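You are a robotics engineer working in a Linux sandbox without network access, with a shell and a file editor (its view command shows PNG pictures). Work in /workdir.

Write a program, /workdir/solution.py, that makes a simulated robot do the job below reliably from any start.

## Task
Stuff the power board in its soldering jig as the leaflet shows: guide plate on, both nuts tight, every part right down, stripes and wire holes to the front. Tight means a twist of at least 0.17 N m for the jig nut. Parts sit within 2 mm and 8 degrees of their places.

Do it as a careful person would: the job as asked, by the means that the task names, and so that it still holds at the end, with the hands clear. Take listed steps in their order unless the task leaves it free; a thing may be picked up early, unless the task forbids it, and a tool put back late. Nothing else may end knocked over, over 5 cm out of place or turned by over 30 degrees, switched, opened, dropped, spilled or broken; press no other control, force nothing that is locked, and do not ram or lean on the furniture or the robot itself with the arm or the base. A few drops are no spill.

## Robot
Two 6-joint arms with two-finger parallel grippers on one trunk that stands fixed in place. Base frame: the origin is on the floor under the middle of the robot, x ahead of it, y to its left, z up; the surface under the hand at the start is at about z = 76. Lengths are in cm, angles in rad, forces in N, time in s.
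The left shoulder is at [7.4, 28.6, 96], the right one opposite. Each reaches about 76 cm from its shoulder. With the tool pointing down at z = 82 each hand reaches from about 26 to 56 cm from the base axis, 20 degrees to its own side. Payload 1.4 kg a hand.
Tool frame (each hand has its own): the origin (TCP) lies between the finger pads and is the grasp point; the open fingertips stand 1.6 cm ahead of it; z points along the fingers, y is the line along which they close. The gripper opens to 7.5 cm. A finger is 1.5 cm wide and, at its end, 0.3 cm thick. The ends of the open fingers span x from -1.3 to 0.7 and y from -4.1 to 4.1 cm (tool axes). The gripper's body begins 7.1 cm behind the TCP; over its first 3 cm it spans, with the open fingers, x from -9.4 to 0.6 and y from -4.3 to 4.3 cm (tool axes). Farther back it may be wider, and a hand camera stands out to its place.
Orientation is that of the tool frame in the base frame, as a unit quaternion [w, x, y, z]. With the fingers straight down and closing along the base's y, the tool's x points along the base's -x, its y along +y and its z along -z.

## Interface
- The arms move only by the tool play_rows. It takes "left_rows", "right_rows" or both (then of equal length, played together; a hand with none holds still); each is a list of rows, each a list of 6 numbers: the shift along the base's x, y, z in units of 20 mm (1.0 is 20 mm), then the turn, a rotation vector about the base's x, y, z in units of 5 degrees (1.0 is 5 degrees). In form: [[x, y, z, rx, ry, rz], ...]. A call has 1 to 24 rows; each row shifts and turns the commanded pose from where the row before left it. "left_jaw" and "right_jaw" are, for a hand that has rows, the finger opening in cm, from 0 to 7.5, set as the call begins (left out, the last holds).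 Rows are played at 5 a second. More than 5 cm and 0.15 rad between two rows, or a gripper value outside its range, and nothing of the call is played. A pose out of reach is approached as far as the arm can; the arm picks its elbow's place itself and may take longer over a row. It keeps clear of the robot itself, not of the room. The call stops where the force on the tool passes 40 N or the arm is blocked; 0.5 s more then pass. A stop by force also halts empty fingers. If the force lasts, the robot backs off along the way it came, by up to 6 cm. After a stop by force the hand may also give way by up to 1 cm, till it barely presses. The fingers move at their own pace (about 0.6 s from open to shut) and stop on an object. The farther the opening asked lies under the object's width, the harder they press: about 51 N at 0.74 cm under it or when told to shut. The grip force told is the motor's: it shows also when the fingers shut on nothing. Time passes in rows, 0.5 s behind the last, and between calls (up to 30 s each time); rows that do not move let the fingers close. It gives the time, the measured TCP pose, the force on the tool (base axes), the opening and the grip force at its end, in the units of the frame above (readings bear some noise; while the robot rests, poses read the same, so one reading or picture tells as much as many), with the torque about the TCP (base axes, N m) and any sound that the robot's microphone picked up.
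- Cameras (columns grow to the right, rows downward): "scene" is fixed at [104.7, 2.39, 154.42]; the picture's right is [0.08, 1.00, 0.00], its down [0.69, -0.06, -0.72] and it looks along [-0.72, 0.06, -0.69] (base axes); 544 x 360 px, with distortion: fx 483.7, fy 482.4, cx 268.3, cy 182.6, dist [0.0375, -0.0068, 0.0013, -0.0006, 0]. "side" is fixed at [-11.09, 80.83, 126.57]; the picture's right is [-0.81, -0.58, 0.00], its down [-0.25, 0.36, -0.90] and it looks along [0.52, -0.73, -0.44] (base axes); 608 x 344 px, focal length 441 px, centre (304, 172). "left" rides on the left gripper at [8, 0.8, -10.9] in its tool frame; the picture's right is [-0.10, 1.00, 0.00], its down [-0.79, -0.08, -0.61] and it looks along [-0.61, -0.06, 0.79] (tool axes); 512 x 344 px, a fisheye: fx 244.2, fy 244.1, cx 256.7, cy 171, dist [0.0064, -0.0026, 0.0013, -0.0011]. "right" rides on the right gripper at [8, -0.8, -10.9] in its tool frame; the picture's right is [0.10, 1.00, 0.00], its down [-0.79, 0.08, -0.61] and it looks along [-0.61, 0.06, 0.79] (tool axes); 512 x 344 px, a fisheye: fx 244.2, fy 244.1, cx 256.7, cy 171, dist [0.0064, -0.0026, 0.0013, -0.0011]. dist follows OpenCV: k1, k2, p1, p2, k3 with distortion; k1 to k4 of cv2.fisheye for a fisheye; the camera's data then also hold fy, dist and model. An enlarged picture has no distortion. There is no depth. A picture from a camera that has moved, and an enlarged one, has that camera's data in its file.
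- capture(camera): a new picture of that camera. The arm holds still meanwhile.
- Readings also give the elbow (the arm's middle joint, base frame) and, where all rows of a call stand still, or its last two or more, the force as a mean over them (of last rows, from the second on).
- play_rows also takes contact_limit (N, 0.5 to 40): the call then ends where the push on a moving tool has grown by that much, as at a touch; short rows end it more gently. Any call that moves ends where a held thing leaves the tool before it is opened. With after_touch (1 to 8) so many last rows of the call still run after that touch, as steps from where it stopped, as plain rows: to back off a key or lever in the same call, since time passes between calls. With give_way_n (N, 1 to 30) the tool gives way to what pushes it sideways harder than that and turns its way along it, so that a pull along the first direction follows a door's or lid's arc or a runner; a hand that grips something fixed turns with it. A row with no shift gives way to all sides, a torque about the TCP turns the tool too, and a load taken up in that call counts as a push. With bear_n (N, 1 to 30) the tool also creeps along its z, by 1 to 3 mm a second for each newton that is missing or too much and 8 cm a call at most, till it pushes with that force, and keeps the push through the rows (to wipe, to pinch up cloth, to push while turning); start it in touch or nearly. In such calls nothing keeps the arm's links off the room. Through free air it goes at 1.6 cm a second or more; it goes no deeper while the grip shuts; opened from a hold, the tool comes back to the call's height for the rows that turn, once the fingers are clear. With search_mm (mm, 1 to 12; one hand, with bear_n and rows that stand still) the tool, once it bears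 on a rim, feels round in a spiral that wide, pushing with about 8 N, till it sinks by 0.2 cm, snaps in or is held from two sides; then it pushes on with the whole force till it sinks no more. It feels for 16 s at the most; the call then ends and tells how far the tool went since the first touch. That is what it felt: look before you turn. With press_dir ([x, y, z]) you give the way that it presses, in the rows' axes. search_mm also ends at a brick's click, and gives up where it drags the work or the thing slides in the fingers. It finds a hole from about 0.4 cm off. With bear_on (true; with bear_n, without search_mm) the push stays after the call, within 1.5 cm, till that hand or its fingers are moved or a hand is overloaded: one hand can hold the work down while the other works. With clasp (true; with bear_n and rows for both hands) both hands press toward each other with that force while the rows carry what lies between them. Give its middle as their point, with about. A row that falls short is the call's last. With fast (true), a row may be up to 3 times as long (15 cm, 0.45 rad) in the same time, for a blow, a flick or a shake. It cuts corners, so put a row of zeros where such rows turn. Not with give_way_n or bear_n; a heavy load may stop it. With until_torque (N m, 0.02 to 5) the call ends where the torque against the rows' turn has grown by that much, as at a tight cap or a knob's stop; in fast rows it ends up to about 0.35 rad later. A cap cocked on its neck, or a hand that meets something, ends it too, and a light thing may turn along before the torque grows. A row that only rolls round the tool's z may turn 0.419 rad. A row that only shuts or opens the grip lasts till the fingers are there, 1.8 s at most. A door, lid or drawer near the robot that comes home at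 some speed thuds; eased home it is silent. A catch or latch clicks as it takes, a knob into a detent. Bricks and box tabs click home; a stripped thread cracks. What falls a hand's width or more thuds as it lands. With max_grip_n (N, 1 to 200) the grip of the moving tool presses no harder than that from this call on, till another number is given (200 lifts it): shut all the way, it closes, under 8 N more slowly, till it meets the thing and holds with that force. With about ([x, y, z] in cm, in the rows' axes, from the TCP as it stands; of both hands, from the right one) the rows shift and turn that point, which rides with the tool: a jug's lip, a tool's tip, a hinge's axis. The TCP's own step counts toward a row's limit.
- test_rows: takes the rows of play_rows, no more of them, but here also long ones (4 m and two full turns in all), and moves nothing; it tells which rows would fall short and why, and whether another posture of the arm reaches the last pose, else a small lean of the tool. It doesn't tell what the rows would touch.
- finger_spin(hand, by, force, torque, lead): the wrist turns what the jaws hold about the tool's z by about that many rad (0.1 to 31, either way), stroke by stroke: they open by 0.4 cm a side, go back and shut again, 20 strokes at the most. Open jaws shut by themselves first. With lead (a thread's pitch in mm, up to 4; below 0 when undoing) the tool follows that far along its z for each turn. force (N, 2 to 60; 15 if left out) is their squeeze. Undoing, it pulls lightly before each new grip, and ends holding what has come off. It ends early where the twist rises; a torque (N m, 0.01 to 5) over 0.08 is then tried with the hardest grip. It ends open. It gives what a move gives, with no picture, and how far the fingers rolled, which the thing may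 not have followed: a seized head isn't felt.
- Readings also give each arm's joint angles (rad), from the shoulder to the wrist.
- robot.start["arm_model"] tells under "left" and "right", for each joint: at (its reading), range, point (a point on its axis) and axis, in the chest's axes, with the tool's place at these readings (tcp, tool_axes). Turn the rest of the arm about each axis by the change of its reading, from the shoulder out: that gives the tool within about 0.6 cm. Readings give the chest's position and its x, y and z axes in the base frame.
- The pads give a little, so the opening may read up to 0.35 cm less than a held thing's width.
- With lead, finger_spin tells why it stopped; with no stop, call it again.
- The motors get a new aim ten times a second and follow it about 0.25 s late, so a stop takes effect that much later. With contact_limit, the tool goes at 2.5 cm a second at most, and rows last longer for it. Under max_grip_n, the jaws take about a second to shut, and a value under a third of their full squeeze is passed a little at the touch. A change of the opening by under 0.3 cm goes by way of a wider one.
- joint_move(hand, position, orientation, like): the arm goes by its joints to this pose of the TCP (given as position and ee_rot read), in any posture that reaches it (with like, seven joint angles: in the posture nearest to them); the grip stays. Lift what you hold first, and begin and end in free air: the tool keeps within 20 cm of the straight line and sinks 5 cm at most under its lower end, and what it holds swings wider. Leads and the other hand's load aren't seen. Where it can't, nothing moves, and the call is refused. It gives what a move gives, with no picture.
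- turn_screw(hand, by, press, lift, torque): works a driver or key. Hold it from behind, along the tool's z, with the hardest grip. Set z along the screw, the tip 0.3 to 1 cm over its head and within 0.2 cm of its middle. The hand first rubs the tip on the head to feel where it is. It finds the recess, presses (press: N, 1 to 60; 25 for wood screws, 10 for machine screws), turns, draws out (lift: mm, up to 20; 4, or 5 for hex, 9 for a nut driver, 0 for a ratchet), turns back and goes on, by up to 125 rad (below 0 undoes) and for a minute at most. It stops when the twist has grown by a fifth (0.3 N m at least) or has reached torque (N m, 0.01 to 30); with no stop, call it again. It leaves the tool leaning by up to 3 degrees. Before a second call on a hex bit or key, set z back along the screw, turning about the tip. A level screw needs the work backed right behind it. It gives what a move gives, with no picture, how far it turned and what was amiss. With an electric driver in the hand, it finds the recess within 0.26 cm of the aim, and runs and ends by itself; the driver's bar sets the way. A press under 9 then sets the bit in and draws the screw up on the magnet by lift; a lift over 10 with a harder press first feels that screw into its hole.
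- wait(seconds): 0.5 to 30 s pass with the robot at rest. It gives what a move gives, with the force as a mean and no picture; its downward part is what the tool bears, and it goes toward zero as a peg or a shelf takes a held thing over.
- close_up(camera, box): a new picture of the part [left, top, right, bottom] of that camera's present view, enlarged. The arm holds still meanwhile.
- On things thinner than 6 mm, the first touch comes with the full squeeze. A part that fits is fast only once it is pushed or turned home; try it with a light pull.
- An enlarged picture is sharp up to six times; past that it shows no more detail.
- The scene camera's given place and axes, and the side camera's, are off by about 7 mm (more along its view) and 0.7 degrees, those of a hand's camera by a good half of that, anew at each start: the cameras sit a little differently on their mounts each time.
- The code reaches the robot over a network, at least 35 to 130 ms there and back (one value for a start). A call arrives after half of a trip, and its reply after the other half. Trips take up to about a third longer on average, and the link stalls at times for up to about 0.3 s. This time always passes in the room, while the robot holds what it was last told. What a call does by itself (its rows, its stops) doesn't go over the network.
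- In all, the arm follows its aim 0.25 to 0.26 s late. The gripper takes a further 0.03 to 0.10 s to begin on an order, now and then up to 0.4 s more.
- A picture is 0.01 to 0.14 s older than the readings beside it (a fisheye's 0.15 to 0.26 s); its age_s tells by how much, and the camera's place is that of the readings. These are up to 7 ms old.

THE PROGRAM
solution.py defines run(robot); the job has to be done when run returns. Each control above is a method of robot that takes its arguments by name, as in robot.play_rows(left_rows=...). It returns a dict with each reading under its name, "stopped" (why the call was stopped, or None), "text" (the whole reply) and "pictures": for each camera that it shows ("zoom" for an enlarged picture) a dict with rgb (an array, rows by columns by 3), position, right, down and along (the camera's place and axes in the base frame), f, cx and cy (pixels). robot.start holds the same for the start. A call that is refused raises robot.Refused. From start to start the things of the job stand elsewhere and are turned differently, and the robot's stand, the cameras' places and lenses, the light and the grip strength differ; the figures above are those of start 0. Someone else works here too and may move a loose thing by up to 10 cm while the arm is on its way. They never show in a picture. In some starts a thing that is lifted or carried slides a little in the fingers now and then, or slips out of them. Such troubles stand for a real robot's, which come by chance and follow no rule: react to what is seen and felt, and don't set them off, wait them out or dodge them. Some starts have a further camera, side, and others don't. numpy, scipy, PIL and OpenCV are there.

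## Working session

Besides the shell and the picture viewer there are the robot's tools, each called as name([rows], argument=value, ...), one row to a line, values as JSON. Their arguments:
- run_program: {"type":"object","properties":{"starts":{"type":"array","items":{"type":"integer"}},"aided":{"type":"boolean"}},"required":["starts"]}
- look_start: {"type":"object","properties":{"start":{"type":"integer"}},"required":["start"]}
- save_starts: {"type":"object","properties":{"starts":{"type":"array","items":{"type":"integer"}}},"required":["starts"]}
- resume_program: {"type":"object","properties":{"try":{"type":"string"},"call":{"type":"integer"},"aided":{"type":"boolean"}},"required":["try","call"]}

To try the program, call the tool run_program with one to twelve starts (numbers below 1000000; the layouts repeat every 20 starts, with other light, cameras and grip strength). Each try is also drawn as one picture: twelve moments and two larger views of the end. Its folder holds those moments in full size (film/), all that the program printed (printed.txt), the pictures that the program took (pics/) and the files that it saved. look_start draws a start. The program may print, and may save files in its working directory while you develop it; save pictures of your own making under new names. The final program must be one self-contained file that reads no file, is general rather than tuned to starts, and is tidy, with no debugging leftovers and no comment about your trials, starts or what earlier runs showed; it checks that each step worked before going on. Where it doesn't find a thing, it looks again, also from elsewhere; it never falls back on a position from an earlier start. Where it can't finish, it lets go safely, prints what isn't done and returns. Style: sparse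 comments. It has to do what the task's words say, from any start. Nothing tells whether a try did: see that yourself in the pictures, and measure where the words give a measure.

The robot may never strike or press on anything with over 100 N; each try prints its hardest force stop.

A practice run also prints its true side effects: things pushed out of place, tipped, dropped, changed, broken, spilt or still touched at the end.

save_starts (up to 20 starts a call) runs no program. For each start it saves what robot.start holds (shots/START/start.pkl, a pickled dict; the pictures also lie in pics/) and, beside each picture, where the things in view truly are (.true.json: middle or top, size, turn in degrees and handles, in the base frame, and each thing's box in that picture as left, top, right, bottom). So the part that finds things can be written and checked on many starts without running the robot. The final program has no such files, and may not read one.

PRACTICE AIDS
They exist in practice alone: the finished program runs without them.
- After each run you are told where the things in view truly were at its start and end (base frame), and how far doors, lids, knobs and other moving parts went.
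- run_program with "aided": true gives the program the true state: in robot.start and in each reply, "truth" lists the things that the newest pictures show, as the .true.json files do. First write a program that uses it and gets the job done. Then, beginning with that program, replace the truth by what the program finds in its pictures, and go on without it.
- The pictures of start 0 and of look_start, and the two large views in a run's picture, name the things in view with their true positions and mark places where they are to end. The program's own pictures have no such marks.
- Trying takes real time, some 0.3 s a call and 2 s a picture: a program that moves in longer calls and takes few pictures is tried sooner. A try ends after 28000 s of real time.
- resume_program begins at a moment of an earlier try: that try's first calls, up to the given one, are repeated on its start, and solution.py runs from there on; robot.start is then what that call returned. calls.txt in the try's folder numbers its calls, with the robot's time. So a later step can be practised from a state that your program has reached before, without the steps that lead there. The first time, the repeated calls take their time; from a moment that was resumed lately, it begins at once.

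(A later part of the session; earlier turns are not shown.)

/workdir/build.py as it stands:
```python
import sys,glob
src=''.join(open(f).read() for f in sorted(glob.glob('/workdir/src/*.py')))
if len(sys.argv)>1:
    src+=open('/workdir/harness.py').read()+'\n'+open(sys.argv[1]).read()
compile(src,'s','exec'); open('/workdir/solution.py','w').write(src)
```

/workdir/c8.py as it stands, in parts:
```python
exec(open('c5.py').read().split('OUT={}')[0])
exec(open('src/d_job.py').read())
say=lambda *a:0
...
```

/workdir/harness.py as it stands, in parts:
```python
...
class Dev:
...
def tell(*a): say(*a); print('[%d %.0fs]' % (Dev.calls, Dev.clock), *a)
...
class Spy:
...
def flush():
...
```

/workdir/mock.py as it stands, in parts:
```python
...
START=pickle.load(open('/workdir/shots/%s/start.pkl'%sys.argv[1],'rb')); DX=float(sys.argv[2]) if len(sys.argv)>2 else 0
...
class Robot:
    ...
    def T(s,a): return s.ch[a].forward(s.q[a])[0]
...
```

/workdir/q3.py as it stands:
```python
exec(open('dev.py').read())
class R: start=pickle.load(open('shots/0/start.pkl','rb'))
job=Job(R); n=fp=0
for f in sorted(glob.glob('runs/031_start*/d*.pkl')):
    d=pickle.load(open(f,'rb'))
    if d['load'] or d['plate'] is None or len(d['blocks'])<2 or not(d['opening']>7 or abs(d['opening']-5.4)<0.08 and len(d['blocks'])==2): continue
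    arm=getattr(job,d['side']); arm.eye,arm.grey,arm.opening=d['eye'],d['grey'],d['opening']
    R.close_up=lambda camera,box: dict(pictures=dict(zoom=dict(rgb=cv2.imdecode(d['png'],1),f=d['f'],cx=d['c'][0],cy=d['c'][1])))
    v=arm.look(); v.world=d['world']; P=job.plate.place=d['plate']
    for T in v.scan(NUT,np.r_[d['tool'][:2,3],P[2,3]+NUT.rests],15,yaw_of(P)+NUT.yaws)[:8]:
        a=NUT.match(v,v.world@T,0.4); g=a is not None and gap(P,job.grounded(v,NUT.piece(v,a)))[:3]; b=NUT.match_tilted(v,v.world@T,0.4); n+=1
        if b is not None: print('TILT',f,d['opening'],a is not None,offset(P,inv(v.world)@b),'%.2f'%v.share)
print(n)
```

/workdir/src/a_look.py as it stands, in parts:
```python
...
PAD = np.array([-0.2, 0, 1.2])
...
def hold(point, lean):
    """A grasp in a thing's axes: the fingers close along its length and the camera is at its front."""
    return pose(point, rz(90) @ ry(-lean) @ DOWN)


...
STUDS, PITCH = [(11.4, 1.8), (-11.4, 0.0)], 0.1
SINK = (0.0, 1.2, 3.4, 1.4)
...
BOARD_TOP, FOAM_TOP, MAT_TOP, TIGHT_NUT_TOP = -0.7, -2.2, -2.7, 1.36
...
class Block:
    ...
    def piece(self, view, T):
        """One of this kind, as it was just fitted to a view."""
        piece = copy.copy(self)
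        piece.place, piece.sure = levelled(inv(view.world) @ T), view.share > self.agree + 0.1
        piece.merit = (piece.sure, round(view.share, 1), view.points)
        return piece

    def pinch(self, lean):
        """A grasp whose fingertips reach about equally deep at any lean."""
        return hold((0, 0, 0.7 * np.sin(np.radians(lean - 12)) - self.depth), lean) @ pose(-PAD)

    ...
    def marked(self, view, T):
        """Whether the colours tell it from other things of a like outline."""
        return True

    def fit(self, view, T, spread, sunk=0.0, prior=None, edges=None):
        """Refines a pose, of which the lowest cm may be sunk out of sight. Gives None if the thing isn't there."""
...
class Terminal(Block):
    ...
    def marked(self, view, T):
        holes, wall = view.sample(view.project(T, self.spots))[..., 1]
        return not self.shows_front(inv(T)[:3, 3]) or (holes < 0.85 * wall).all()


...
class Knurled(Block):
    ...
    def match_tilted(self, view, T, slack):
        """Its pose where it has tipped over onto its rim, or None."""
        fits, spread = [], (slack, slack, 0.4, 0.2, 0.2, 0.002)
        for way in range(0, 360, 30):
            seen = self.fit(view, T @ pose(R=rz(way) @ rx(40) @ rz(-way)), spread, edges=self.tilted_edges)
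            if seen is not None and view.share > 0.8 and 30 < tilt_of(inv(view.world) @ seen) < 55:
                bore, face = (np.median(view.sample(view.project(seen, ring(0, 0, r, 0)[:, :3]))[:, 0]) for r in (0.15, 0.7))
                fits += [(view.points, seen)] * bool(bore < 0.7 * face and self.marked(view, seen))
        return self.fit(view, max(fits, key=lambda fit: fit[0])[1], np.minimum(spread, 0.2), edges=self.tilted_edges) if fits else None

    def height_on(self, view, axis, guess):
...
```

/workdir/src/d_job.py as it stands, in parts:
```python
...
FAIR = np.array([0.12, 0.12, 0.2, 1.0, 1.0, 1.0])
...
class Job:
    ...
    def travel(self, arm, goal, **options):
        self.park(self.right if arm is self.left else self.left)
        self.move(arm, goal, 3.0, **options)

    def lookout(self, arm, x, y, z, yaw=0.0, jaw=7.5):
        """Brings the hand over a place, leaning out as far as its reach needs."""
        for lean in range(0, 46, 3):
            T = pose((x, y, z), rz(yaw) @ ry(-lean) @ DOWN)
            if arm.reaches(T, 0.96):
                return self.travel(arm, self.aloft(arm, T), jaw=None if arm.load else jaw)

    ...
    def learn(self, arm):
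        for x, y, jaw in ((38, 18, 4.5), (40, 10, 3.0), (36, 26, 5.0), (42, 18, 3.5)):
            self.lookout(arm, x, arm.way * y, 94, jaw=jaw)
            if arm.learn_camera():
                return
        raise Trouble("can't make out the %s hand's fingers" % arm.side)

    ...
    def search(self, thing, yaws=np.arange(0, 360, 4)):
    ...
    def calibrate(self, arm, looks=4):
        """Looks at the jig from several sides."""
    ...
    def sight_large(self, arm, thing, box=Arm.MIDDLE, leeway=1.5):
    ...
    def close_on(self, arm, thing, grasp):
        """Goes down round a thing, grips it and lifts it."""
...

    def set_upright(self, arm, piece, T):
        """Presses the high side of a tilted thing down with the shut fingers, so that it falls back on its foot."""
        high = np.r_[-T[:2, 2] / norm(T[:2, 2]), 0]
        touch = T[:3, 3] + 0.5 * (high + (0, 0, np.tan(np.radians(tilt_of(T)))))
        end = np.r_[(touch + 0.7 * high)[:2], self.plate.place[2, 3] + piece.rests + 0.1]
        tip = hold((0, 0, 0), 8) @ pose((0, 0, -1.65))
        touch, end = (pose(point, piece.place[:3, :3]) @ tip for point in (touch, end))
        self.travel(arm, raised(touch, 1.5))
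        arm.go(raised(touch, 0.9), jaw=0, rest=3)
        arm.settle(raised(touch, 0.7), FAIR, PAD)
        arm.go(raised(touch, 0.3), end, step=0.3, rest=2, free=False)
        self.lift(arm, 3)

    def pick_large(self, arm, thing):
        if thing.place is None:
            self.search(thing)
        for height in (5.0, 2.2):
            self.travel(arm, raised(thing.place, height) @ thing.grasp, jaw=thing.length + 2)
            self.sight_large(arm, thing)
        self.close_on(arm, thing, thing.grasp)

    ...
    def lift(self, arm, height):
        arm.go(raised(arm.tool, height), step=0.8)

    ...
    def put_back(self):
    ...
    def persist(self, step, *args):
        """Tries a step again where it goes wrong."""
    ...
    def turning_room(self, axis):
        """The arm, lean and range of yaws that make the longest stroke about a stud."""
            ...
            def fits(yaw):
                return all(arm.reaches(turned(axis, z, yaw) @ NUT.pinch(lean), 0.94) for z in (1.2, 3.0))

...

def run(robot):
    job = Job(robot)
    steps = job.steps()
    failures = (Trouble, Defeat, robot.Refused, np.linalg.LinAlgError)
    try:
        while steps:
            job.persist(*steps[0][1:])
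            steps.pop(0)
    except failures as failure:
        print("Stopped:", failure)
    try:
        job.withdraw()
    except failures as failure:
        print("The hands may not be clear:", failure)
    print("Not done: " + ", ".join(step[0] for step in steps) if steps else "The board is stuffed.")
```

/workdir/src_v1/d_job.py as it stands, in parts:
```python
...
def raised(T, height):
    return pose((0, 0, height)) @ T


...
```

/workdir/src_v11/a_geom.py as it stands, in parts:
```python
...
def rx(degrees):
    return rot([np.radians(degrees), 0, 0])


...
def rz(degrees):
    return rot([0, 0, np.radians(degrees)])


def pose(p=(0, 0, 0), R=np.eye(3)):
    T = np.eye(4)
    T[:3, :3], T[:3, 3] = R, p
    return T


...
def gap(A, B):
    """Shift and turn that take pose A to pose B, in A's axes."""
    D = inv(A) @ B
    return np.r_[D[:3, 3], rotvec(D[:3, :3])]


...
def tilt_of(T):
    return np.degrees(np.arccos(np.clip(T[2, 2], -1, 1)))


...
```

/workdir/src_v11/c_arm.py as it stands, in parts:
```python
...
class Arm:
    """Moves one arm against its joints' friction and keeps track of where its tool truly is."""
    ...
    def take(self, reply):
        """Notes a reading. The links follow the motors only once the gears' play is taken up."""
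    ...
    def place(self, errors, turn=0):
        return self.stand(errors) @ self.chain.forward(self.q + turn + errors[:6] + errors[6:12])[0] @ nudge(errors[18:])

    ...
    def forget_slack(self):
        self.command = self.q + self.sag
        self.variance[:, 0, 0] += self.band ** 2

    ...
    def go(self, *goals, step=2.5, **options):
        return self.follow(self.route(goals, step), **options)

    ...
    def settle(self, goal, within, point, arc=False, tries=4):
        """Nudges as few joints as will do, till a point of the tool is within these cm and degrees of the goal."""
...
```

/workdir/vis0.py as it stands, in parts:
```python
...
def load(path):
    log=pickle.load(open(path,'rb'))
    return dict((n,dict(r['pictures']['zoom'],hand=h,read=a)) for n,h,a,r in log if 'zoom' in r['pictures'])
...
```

```bash
cd /workdir && python - <<'E'
def sub(p,old,new):
    s=open(p).read(); assert s.count(old)==1,(p,old,s.count(old)); open(p,'w').write(s.replace(old,new))
L,J='src/a_look.py','src/d_job.py'
sub(L,'''                fits += [(view.points, seen)] * bool(bore < 0.7 * face and self.marked(view, seen))
        return self.fit(view, max(fits, key=lambda fit: fit[0])[1], np.minimum(spread, 0.2), edges=self.tilted_edges) if fits else None
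''','''                if bore < 0.7 * face and self.marked(view, seen):
                    fits.append((view.points, view.share, seen))
        view.points, view.share, seen = max(fits, key=lambda fit: fit[0], default=(0, 0, None))
        return seen
''')
s=open(J).read(); a=s.index('    def set_upright'); b=s.index('    def pick_large')
s=s[:a]+'''    def set_upright(self, arm, piece, T):
        """Strokes the top of a tilted thing toward its high side with the shut fingers, so that it falls back on its foot."""
        high, tips = -T[:2, 2] / norm(T[:2, 2]), hold((0, 0, 0), 12) @ pose((0, 0, -1.65))
        way = ((-0.2, T[2, 3] + 0.55), (0.8, T[2, 3] + 0.45), (1.3, self.plate.place[2, 3] + piece.rests + 0.15))
        start, *stroke = (pose((*T[:2, 3] + along * high, z), self.plate.place[:3, :3]) @ tips for along, z in way)
        self.travel(arm, raised(start, 1.2), jaw=0, rest=3)
        arm.go(start, step=0.5)
        arm.settle(start, FAIR, PAD)
        arm.go(*stroke, step=0.25, rest=2, free=False)
        self.lift(arm, 3)

'''+s[b:]
open(J,'w').write(s)
import pickle,numpy as np
st=pickle.load(open('shots/69/start.pkl','rb'))
def plain(o):
    if isinstance(o,dict): return {k:plain(v) for k,v in o.items() if k not in('rgb','text','truth')}
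    return o.tolist() if isinstance(o,np.ndarray) else o
open('x7.py','w').write('START = %r\n'%plain(st)+'''
def run(robot):
    now = robot.start
    robot = Spy(robot); robot.start = START
    Dev.job = job = Job(robot); Dev.robot = robot
    try:
        for arm in job.arms:
            arm.take(now); arm.forget_slack()
        job.clear = 83.6
        job.lift(job.right, 6)
        job.learn(job.right); job.learn(job.left)
        job.plate.blocks.append((*SINK, 2.6 + BOARD_TOP))
        job.search(job.plate, np.arange(-150, -29, 4))
        job.lookout(job.left, *job.plate.place[:2, 3] - (7, 0), 92)
        job.sight_large(job.left, job.plate, Arm.WIDE, 8)
        job.jig.place = raised(job.plate.place, -0.33); job.datum = job.plate; job.clear = job.jig.place[2, 3] + 4.2
        job.calibrate(job.left); job.calibrate(job.right)
        axis = job.plate.place @ pose((*STUDS[0], 0))
        job.persist(job.start_nut, axis, *job.turning_room(axis))
    except Exception:
        traceback.print_exc(file=sys.stdout)
    flush(); tell('END wall %.0f' % (time.time() - Dev.t0))
_l = Arm.look
def limited(s, *a):
    assert Dev.calls < 110
    return _l(s, *a)
Arm.look = limited
''')
E
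python build.py x6.py && python mock.py 0 && python build.py x7.py
```

```text
findi 16, board 19, guide 24, nut 64, nut 52, two-w 25, three 33, three 22, three 21, relay 22, relay 21, relay 22, relay 21, small 21, small 21, film  22, film  21, ring  22, trans 22, large 22, large 21
[535 808s] END wall 14
```

resume_program(try="032_start69", call=96)

```text
start 69: the program ran to its end; ended at 166 s after 14 calls; force stops 0; side effects: none; picture: runs/034_start69/film.png
truly, at the start (base frame, cm): bare power board middle [45.2, 30.5, 79.0], turned 0.0 degrees; guide plate middle [45.2, 45.5, 78.9], turned 0.0 degrees; transformer middle [52.4, -8.4, 78.8], turned -90.0 degrees; ring choke middle [52.4, -15.2, 78.9], turned -90.0 degrees; large capacitor middle [52.4, -21.6, 79.0], turned -90.0 degrees; large capacitor middle [52.4, -27.6, 79.0], turned -90.0 degrees; small capacitor middle [47.2, -21.6, 78.5], turned -90.0 degrees; small capacitor middle [47.2, -27.6, 78.5], turned -90.0 degrees; film capacitor middle [47.0, -8.4, 78.3], turned -90.0 degrees; film capacitor middle [47.0, -14.8, 78.3], turned -90.0 degrees; relay middle [42.2, -8.4, 78.3], turned -90.0 degrees; relay middle [42.2, -14.8, 78.3], turned -90.0 degrees; relay middle [42.2, -21.6, 78.3], turned -90.0 degrees; relay middle [42.2, -27.6, 78.3], turned -90.0 degrees; three-way terminal middle [37.6, -14.8, 78.3], turned -90.0 degrees; three-way terminal middle [37.6, -21.6, 78.3], turned -90.0 degrees
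truly, at the end (base frame, cm): bare power board middle [46.4, 10.0, 80.2], turned -90.0 degrees; guide plate middle [46.4, 10.0, 80.6], turned -90.0 degrees; transformer middle [52.4, -8.4, 78.8], turned -90.0 degrees; ring choke middle [52.4, -15.2, 78.9], turned -90.0 degrees; large capacitor middle [52.4, -21.6, 79.0], turned -90.0 degrees; large capacitor middle [52.4, -27.6, 79.0], turned -90.0 degrees; small capacitor middle [47.2, -21.6, 78.5], turned -90.0 degrees; small capacitor middle [47.2, -27.6, 78.5], turned -90.0 degrees; film capacitor middle [47.0, -8.4, 78.3], turned -90.0 degrees; film capacitor middle [47.0, -14.8, 78.3], turned -90.0 degrees; relay middle [42.2, -8.4, 78.3], turned -90.0 degrees; relay middle [42.2, -14.8, 78.3], turned -90.0 degrees; relay middle [42.2, -21.6, 78.3], turned -90.0 degrees; relay middle [42.2, -27.6, 78.3], turned -90.0 degrees; three-way terminal middle [37.6, -14.8, 78.3], turned -90.0 degrees; three-way terminal middle [37.6, -21.6, 78.3], turned -90.0 degrees
Traceback (most recent call last):
ValueError: not enough values to unpack (expected 2, got 0)

During handling of the above exception, another exception occurred:

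Traceback (most recent call last):
  File "solution.py", line 1787, in run
    job.sight_large(job.left, job.plate, Arm.WIDE, 8)
    ~~~~~~~~~~~~~~~^^^^^^^^^^^^^^^^^^^^^^^^^^^^^^^^^^
  File "solution.py", line 1727, in g
    n = Dev.calls; r = f(s, *a, **k); say(name, fmt(s, a, k, r, Dev.calls - n)); return r
                                                ~~~^^^^^^^^^^^^^^^^^^^^^^^^^^^
  File "solution.py", line 1737, in <lambda>
    trace(Job, 'sight_large', lambda s, a, k, r, n: (a[1].name, offset(s.jig.place, a[1].place)))
                                                                ~~~~~~^^^^^^^^^^^^^^^^^^^^^^^^^
  File "solution.py", line 50, in offset
    return gap(A, B) * np.r_[1, 1, 1, np.degrees([1, 1, 1])]
           ~~~^^^^^^
  File "solution.py", line 44, in gap
    D = inv(A) @ B
        ~~~^^^
numpy.linalg.LinAlgError: 0-dimensional array given. Array must be at least two-dimensional
[14 166s] END wall 343
```

```bash
cd /workdir && sed -i 's/        job.clear = 83.6/        job.clear = 83.6; job.jig.place = np.eye(4)/' x7.py && python build.py x7.py
```

```text
(no output)
```

resume_program(try="032_start69", call=96)

```text
start 69: the program ran to its end; ended at 296 s after 86 calls; force stops 0; side effects: power nut0 is still touched; picture: runs/035_start69/film.png
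truly, at the start (base frame, cm): bare power board middle [45.2, 30.5, 79.0], turned 0.0 degrees; guide plate middle [45.2, 45.5, 78.9], turned 0.0 degrees; transformer middle [52.4, -8.4, 78.8], turned -90.0 degrees; ring choke middle [52.4, -15.2, 78.9], turned -90.0 degrees; large capacitor middle [52.4, -21.6, 79.0], turned -90.0 degrees; large capacitor middle [52.4, -27.6, 79.0], turned -90.0 degrees; small capacitor middle [47.2, -21.6, 78.5], turned -90.0 degrees; small capacitor middle [47.2, -27.6, 78.5], turned -90.0 degrees; film capacitor middle [47.0, -8.4, 78.3], turned -90.0 degrees; film capacitor middle [47.0, -14.8, 78.3], turned -90.0 degrees; relay middle [42.2, -8.4, 78.3], turned -90.0 degrees; relay middle [42.2, -14.8, 78.3], turned -90.0 degrees; relay middle [42.2, -21.6, 78.3], turned -90.0 degrees; relay middle [42.2, -27.6, 78.3], turned -90.0 degrees; three-way terminal middle [37.6, -14.8, 78.3], turned -90.0 degrees; three-way terminal middle [37.6, -21.6, 78.3], turned -90.0 degrees
truly, at the end (base frame, cm): bare power board middle [46.4, 10.0, 80.2], turned -90.0 degrees; guide plate middle [46.4, 10.0, 80.6], turned -90.0 degrees; transformer middle [52.4, -8.4, 78.8], turned -90.0 degrees; ring choke middle [52.4, -15.2, 78.9], turned -90.0 degrees; large capacitor middle [52.4, -21.6, 79.0], turned -90.0 degrees; large capacitor middle [52.4, -27.6, 79.0], turned -90.0 degrees; small capacitor middle [47.2, -21.6, 78.5], turned -90.0 degrees; small capacitor middle [47.2, -27.6, 78.5], turned -90.0 degrees; film capacitor middle [47.0, -8.4, 78.3], turned -90.0 degrees; film capacitor middle [47.0, -14.8, 78.3], turned -90.0 degrees; relay middle [42.2, -8.4, 78.3], turned -90.0 degrees; relay middle [42.2, -14.8, 78.3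], turned -90.0 degrees; relay middle [42.2, -21.6, 78.3], turned -90.0 degrees; relay middle [42.2, -27.6, 78.3], turned -90.0 degrees; three-way terminal middle [37.6, -14.8, 78.3], turned -90.0 degrees; three-way terminal middle [37.6, -21.6, 78.3], turned -90.0 degrees
Trying again: a nut lay tilted
Trying again: a nut isn't where it was
[86 296s] END wall 333
```

```bash
cd /workdir && grep -v "observe\|anchor True" runs/035_start69/log.txt | sed -n 18,100p | cut -c1-190; ls runs/035_start69 | tr '\n' ' '; python - <<'E'
import cv2,glob,numpy as np
fs=[f for f in sorted(glob.glob('runs/035_start69/o*.jpg')) if int(f[-8:-4])>34][:12]
ims=[np.clip(cv2.resize(cv2.imread(f),(420,380))*1.4,0,255).astype(np.uint8) for f in fs]
while len(ims)%4: ims.append(ims[0]*0)
cv2.imwrite('v/a.png',np.vstack([np.hstack(ims[i:i+4]) for i in range(0,len(ims),4)]))
E
```

```text
[30 192s] go ('right', array([37.09,  8.69, 87.41]), 'miss', array([ 0.24,  0.04,  0.11,  0.51, -0.25, -0.79]))
[31 192s] turning_room ('right', (25, 95, -35))
[32 197s] go ('right', array([ 26., -44.,  95.]), 'miss', array([ 0.28,  0.13, -0.24, -0.23, -0.68,  0.54]))
[33 200s] go ('left', array([38., 13., 90.]), 'miss', array([ 0.24, -0.01,  0.1 ,  0.21, -0.62,  0.17]))
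[35 203s] go ('left', array([44. , 10. , 90.5]), 'miss', array([ 0.04, -0.17,  0.06, -0.02,  0.13, -0.1 ]))
[36 203s] take_stock [('nut', array([ -3.97, -10.61,  -1.54])), ('nut', array([ 4.13, -9.45, -1.3 ]))]
[37 206s] go ('left', array([26., 44., 95.]), 'miss', array([ 0.18, -0.4 , -0.27, -0.65, -0.34, -0.2 ]))
[38 212s] go ('right', array([35.94,  5.52, 81.97]), 'miss', array([ 0.25,  0.13,  0.27,  0.34, -0.84,  0.04]))
[40 214s] go ('right', array([35.89,  5.42, 81.5 ]), 'miss', array([ 0.09, -0.19, -0.17, -0.35,  0.36, -0.23]))
[41 215s] go ('right', array([35.89,  5.42, 80.3 ]), 'miss', array([ 0.07, -0.1 ,  0.04, -0.14,  0.01, -0.07]))
[41 215s] settle (True, 0, array([ 0.07, -0.1 ,  0.04, -0.14,  0.01, -0.07]))
[42 218s] go ('right', array([37.19,  6.17, 79.67]), 'miss', array([ 0.19,  0.01, -0.12,  0.04, -0.23,  0.1 ]))
[43 220s] go ('right', array([37.  ,  6.16, 82.79]), 'miss', array([ 0.04, -0.01, -0.11, -0.  ,  0.02, -0.11]))
[43 220s] TROUBLE a nut lay tilted
[44 224s] go ('right', array([ 26., -44.,  95.]), 'miss', array([-0.14,  0.2 , -0.19,  0.02, -0.22,  0.55]))
[45 227s] go ('left', array([38., 13., 90.]), 'miss', array([ 0.45, -0.08, -0.13,  0.22, -0.58,  0.14]))
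[46 227s] take_stock [('nut', array([ -3.97, -10.61,  -1.54])), ('nut', array([ 3.9 , -8.77, -1.7 ]))]
[47 231s] go ('left', array([26., 44., 95.]), 'miss', array([-0.08, -0.29, -0.12,  0.1 , -0.05, -0.42]))
[48 236s] go ('right', array([36.62,  5.82, 81.56]), 'miss', array([ 0.34,  0.25,  0.27,  0.32, -0.59, -0.01]))
[49 236s] sight_small ('nut', [])
[50 237s] go ('right', array([36.62,  5.82, 80.16]), 'miss', array([ 0.16,  0.14,  0.12,  0.13, -0.21, -0.  ]))
[51 237s] sight_small ('nut', [])
[51 237s] TROUBLE a nut isn't where it was
[52 242s] go ('right', array([ 26., -44.,  95.]), 'miss', array([ 0.08, -0.18, -0.39,  0.09,  0.19,  0.42]))
[53 247s] go ('left', array([40.,  3., 91.]), 'miss', array([ 0.15,  0.18, -0.01,  0.21, -0.08,  0.15]))
[55 249s] go ('left', array([38., 13., 90.]), 'miss', array([-0.21, -0.16, -0.11, -0.16,  0.41, -0.31]))
[57 252s] go ('left', array([44. , 10. , 90.5]), 'miss', array([-0.19,  0.07, -0.06,  0.13,  0.35,  0.19]))
[59 256s] go ('left', array([26., 44., 95.]), 'miss', array([ 0.15, -0.09, -0.3 ,  0.23, -0.12,  0.1 ]))
[60 260s] go ('right', array([40., -3., 91.]), 'miss', array([-0.  , -0.24, -0.17, -0.35,  0.1 ,  0.02]))
[61 260s] take_stock [('nut', array([ -3.97, -10.61,  -1.54])), ('nut', array([ 3.77, -8.86, -1.48])), ('relay', array([18.42, -4.16, -0.14])), ('film ', array([18.4 ,  0.62, -0.01])), ('two
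[62 264s] go ('right', array([34.8 , 13.69, 81.72]), 'miss', array([-0.04,  0.15,  0.21,  0.47,  0.03, -0.5 ]))
[63 264s] sight_small ('nut', [array([ -3.98, -10.64,  -1.5 ,   0.  ,   0.  ,  -0.  ])])
[64 265s] go ('right', array([34.77, 13.7 , 80.37]), 'miss', array([-0.04,  0.05, -0.18,  0.17,  0.34,  0.04]))
[65 265s] sight_small ('nut', [array([ -3.98, -10.65,  -1.5 ,   0.  ,   0.  ,  -0.  ])])
[66 267s] go ('right', array([34.76, 13.71, 78.77]), 'miss', array([0.  , 0.12, 0.29, 0.48, 0.09, 0.24]))
[68 269s] settle (True, 2, array([ 0.02, -0.02, -0.03,  0.01,  0.04,  0.17]))
[69 270s] grip ((0,), 2.39, 51.1)
[70 272s] go ('right', array([34.76, 13.72, 85.48]), 'miss', array([-0.07, -0.32, -0.34, -0.59,  0.34,  0.01]))
[71 272s] load nut True [ 0.01 -0.16  0.    0.48 -0.01 -0.  ] 0.88 42
[72 276s] go ('right', array([47.8 , -2.24, 85.48]), 'miss', array([ 0.05,  0.2 ,  0.35,  0.09, -1.06,  0.72]))
[73 276s] load nut True [ 0.01 -0.1  -0.06  0.16 -0.04 -0.  ] 0.93 41
[74 277s] go ('right', array([47.92, -2.22, 83.56]), 'miss', array([-0.09, -0.02, -0.32, -0.13, -0.4 ,  0.22]))
[78 281s] settle (True, 4, array([-0.02, -0.02, -0.14, -0.06, -0.93,  0.95]))
[79 281s] load nut True [ 0.   -0.08 -0.06  0.2   0.03 -0.  ] 0.91 40
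[80 282s] settle (True, 1, array([ 0.  , -0.03, -0.02,  0.02, -0.71,  0.01]))
[81 282s] load nut True [ 0.   -0.09 -0.06  0.21  0.03  0.  ] 0.86 38
[82 284s] dip (1.4,)
[83 287s] bear (6, 'F', array([3. , 0.8, 6. ]), 'Tz', 0.06, None)
[84 293s] bear (12, 'F', array([-7.9, -8.1,  2.4]), 'Tz', 0.14, None)
[85 294s] bear (1, 'F', array([ -8.5,  -9.6, -12.6]), 'Tz', 0.15, None)
[85 294s] held_off [-0.17  0.15  0.04 -0.21  0.28 -0.2 ]
[86 296s] bear (1, 'F', array([10.7,  8. , -2. ]), 'Tz', 0.06, None)
[86 296s] END wall 333
calls.txt d0003.pkl d0005.pkl d0008.pkl d0010.pkl d0012.pkl d0014.pkl d0016.pkl d0018.pkl d0020.pkl d0022.pkl d0025.pkl d0027.pkl d0029.pkl d0031.pkl d0034.pkl d0036.pkl d0039.pkl d0046.pkl d0049.pkl d0051.pkl d0054.pkl d0056.pkl d0058.pkl d0061.pkl d0063.pkl d0065.pkl d0071.pkl d0073.pkl d0079.pkl d0081.pkl film film.png log.txt o0003.jpg o0005.jpg o0008.jpg o0010.jpg o0012.jpg o0014.jpg o0016.jpg o0018.jpg o0020.jpg o0022.jpg o0025.jpg o0027.jpg o0029.jpg o0031.jpg o0034.jpg o0036.jpg o0039.jpg o0046.jpg o0049.jpg o0051.jpg o0054.jpg o0056.jpg o0058.jpg o0061.jpg o0063.jpg o0065.jpg o0071.jpg o0073.jpg o0079.jpg o0081.jpg pics printed.txt solution.py 
```

View /workdir/v/a.png

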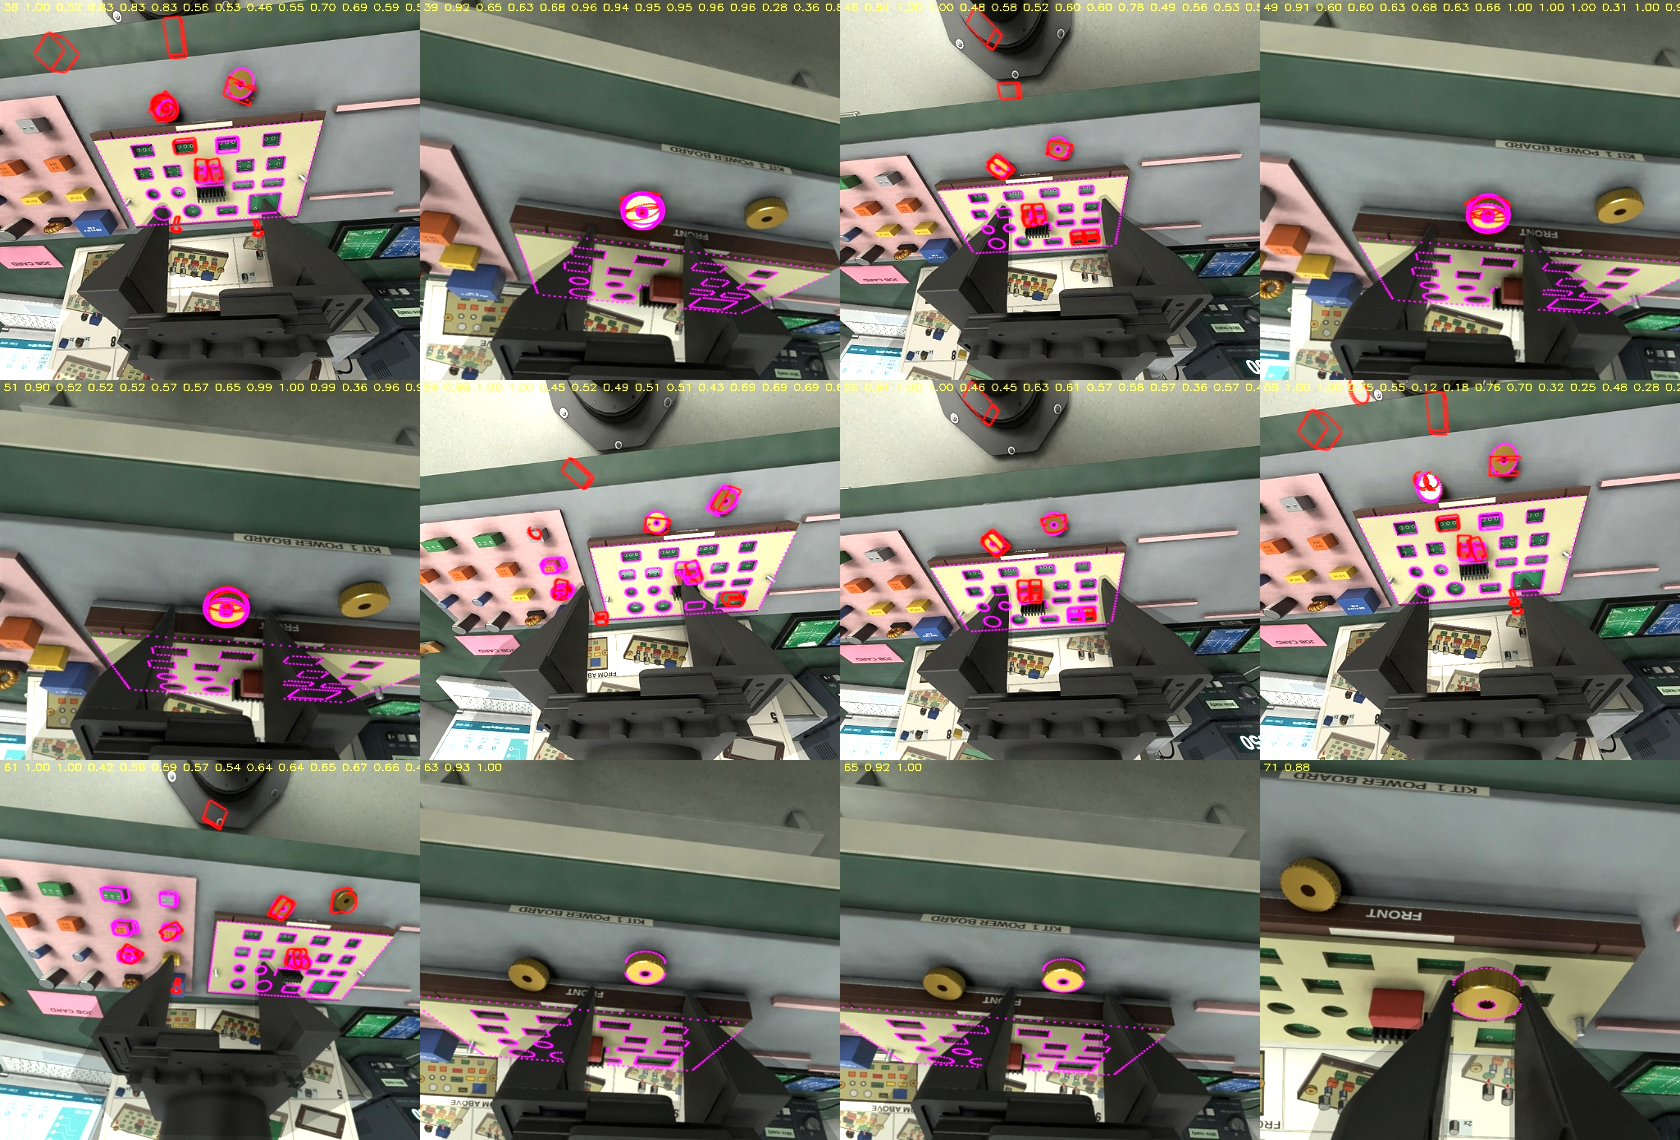

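```bash
cd /workdir && python - <<'E'
def sub(p,old,new):
    s=open(p).read(); assert s.count(old)==1,(p,old,s.count(old)); open(p,'w').write(s.replace(old,new))
L,J='src/a_look.py','src/d_job.py'
sub(L,'30 < tilt_of(inv(view.world) @ seen) < 55','12 < tilt_of(inv(view.world) @ seen) < 55')
s=open(J).read(); a=s.index('    def set_upright'); b=s.index('    def pick_large')
s=s[:a]+'''    def set_upright(self, arm, piece, T):
        """Grips a round thing that lies tilted across its level diameter, and sets it down level and clear of the jig."""
        plate = self.plate.place
        x, y, _ = plate[:3, :3].T @ T[:3, 2]
        yaw, pitch = (np.degrees(np.arctan2(x, -y)) + 90) % 180 - 90, np.copysign(tilt_of(T), -y)
        piece.place, grasp = pose(T[:3, 3], plate[:3, :3] @ rz(yaw) @ rx(pitch)), piece.pinch(22 - pitch / 2)
        self.travel(arm, raised(piece.place, 2.5) @ grasp, jaw=piece.length + 1.3)
        self.close_on(arm, piece, grasp)
        spot = gap(plate, T)[:2]
        piece.place = plate @ pose((*spot / min(1, np.abs(spot / (15.5, 10.5)).max()), piece.rests), rz(yaw))
        self.put_back()

'''+s[b:]
open(J,'w').write(s)
E
python q3.py | grep -v " True \["; sed -i 's/Dev.calls < 110/Dev.calls < 72/' x7.py; python build.py x7.py
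```

```text
296
```

resume_program(try="032_start69", call=96)

```text
start 69: the program ran to its end; ended at 267 s after 73 calls; force stops 0; side effects: power nut1 is still touched; picture: runs/036_start69/film.png
truly, at the start (base frame, cm): bare power board middle [45.2, 30.5, 79.0], turned 0.0 degrees; guide plate middle [45.2, 45.5, 78.9], turned 0.0 degrees; transformer middle [52.4, -8.4, 78.8], turned -90.0 degrees; ring choke middle [52.4, -15.2, 78.9], turned -90.0 degrees; large capacitor middle [52.4, -21.6, 79.0], turned -90.0 degrees; large capacitor middle [52.4, -27.6, 79.0], turned -90.0 degrees; small capacitor middle [47.2, -21.6, 78.5], turned -90.0 degrees; small capacitor middle [47.2, -27.6, 78.5], turned -90.0 degrees; film capacitor middle [47.0, -8.4, 78.3], turned -90.0 degrees; film capacitor middle [47.0, -14.8, 78.3], turned -90.0 degrees; relay middle [42.2, -8.4, 78.3], turned -90.0 degrees; relay middle [42.2, -14.8, 78.3], turned -90.0 degrees; relay middle [42.2, -21.6, 78.3], turned -90.0 degrees; relay middle [42.2, -27.6, 78.3], turned -90.0 degrees; three-way terminal middle [37.6, -14.8, 78.3], turned -90.0 degrees; three-way terminal middle [37.6, -21.6, 78.3], turned -90.0 degrees
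truly, at the end (base frame, cm): bare power board middle [46.4, 10.0, 80.2], turned -90.0 degrees; guide plate middle [46.4, 10.0, 80.6], turned -90.0 degrees; transformer middle [52.4, -8.4, 78.8], turned -90.0 degrees; ring choke middle [52.4, -15.2, 78.9], turned -90.0 degrees; large capacitor middle [52.4, -21.6, 79.0], turned -90.0 degrees; large capacitor middle [52.4, -27.6, 79.0], turned -90.0 degrees; small capacitor middle [47.2, -21.6, 78.5], turned -90.0 degrees; small capacitor middle [47.2, -27.6, 78.5], turned -90.0 degrees; film capacitor middle [47.0, -8.4, 78.3], turned -90.0 degrees; film capacitor middle [47.0, -14.8, 78.3], turned -90.0 degrees; relay middle [42.2, -8.4, 78.3], turned -90.0 degrees; relay middle [42.2, -14.8, 78.3], turned -90.0 degrees; relay middle [42.2, -21.6, 78.3], turned -90.0 degrees; relay middle [42.2, -27.6, 78.3], turned -90.0 degrees; three-way terminal middle [37.6, -14.8, 78.3], turned -90.0 degrees; three-way terminal middle [37.6, -21.6, 78.3], turned -90.0 degrees
Trying again: a nut lay tilted
Traceback (most recent call last):
  File "solution.py", line 1792, in run
    job.persist(job.start_nut, axis, *job.turning_room(axis))
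    ~~~~~~~~~~~^^^^^^^^^^^^^^^^^^^^^^^^^^^^^^^^^^^^^^^^^^^^^^
  File "solution.py", line 1366, in persist
    return step(*args)
  File "solution.py", line 1460, in start_nut
    self.line_up(arm, turned(axis, 2.6, start), 0.6, (0.05, 0.05, 0.25, 1.0, 1.0, 4.0))
    ~~~~~~~~~~~~^^^^^^^^^^^^^^^^^^^^^^^^^^^^^^^^^^^^^^^^^^^^^^^^^^^^^^^^^^^^^^^^^^^^^^^
  File "solution.py", line 1341, in line_up
    self.glance(arm)
    ~~~~~~~~~~~^^^^^
  File "solution.py", line 1321, in glance
    view = arm.look(Arm.MIDDLE if isinstance(arm.load, Block) else Arm.WIDE)
  File "solution.py", line 1798, in limited
    assert Dev.calls < 72
           ^^^^^^^^^^^^^^
AssertionError
[73 267s] END wall 214
```

```bash
cd /workdir && grep -v "observe\|anchor True" runs/036_start69/log.txt | sed -n 24,100p | cut -c1-170; python - <<'E'
import cv2,glob,numpy as np
fs=[f for f in sorted(glob.glob('runs/036_start69/o*.jpg')) if int(f[-8:-4])>36][:8]
ims=[np.clip(cv2.resize(cv2.imread(f),(420,380))*1.4,0,255).astype(np.uint8) for f in fs]
while len(ims)%4: ims.append(ims[0]*0)
cv2.imwrite('v/a.png',np.vstack([np.hstack(ims[i:i+4]) for i in range(0,len(ims),4)]))
E
```

```text
[37 206s] go ('left', array([26., 44., 95.]), 'miss', array([ 0.03, -0.39, -0.29, -0.53, -0.15, -0.08]))
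[38 211s] go ('right', array([35.96,  5.77, 81.77]), 'miss', array([ 0.25,  0.21,  0.2 ,  0.45, -0.68, -0.11]))
[40 215s] go ('right', array([35.75,  5.32, 81.09]), 'miss', array([ 0.02,  0.21, -0.01,  0.02, -0.27,  0.12]))
[41 217s] go ('right', array([35.75,  5.32, 78.59]), 'miss', array([ 0.09, -0.06, -0.12, -0.  ,  0.1 , -0.32]))
[41 217s] settle (True, 0, array([ 0.1 , -0.07, -0.12, -0.  ,  0.1 , -0.32]))
[42 218s] grip ((0,), 2.35, 51.1)
[43 220s] go ('right', array([35.72,  5.43, 85.44]), 'miss', array([-0.11, -0.08, -0.03, -0.22,  0.16,  0.17]))
[44 220s] load nut True [ 0.02  0.08 -0.36 -0.21 -0.1  -0.  ] 0.34 14
[45 224s] go ('right', array([35.45,  5.28, 85.44]), 'miss', array([ 0.05, -0.04,  0.26,  0.15, -0.12,  0.16]))
[46 226s] go ('right', array([35.45,  5.28, 79.88]), 'miss', array([ 0.19,  0.13,  0.08,  0.25, -0.52,  0.16]))
[47 228s] bear (2, 'F', array([-2.8, -1.2,  7.3]), 'Tz', -0.05, None)
[48 228s] go ('right', array([35.45,  5.32, 79.38]), 'miss', array([0., 0., 0., 0., 0., 0.]))
[49 230s] grip ((4.35,), 4.35, 0.0)
[50 231s] go ('right', array([35.4 ,  5.25, 82.17]), 'miss', array([-0.1 , -0.18, -0.4 , -0.41,  0.37, -0.01]))
[50 231s] TROUBLE a nut lay tilted
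[51 235s] go ('right', array([ 26., -44.,  95.]), 'miss', array([ 0.17, -0.02, -0.4 , -0.28, -0.63,  0.48]))
[52 239s] go ('left', array([38., 13., 90.]), 'miss', array([ 0.22,  0.24, -0.04, -0.13, -0.62,  0.21]))
[53 239s] take_stock [('nut', array([ -3.96, -10.62,  -1.53])), ('nut', array([  4.44, -10.34,  -1.52]))]
[54 242s] go ('left', array([26., 44., 95.]), 'miss', array([ 0.26,  0.08,  0.1 ,  0.12, -0.62, -0.39]))
[55 248s] go ('right', array([35.05,  5.34, 81.71]), 'miss', array([ 0.12,  0.3 ,  0.16,  0.34, -0.49,  0.34]))
[56 248s] sight_small ('nut', [array([  4.39, -10.35,  -1.5 ,   0.  ,   0.  ,  -0.  ])])
[57 249s] go ('right', array([35.04,  5.39, 80.33]), 'miss', array([ 0.  ,  0.09, -0.02, -0.23,  0.06,  0.19]))
[58 249s] sight_small ('nut', [array([  4.39, -10.33,  -1.5 ,   0.  ,   0.  ,  -0.  ])])
[59 251s] go ('right', array([35.06,  5.39, 78.73]), 'miss', array([-0.22, -0.09, -0.18, -0.43,  0.19,  0.28]))
[63 255s] settle (True, 4, array([-0.07, -0.05,  0.01,  0.07,  0.2 ,  0.02]))
[64 256s] grip ((0,), 2.37, 51.1)
[65 258s] go ('right', array([35.18,  5.46, 85.44]), 'miss', array([-0.19, -0.19, -0.21, -0.17,  0.26, -0.21]))
[66 258s] load nut True [ 0.01 -0.06 -0.    0.46 -0.07 -0.  ] 0.96 44
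[67 261s] go ('right', array([47.8 , -2.17, 85.44]), 'miss', array([ 0.02,  0.02,  0.16,  0.24, -1.12,  0.34]))
[68 261s] load nut True [ 0.01  0.01 -0.06  0.19 -0.01 -0.  ] 0.88 38
[69 263s] go ('right', array([47.92, -2.16, 83.49]), 'miss', array([-0.08,  0.05, -0.41,  0.1 , -0.41, -0.01]))
[73 267s] settle (False, 4, array([-0.05,  0.07, -0.1 ,  0.21, -0.6 , -0.12]))
[73 267s] END wall 214
```

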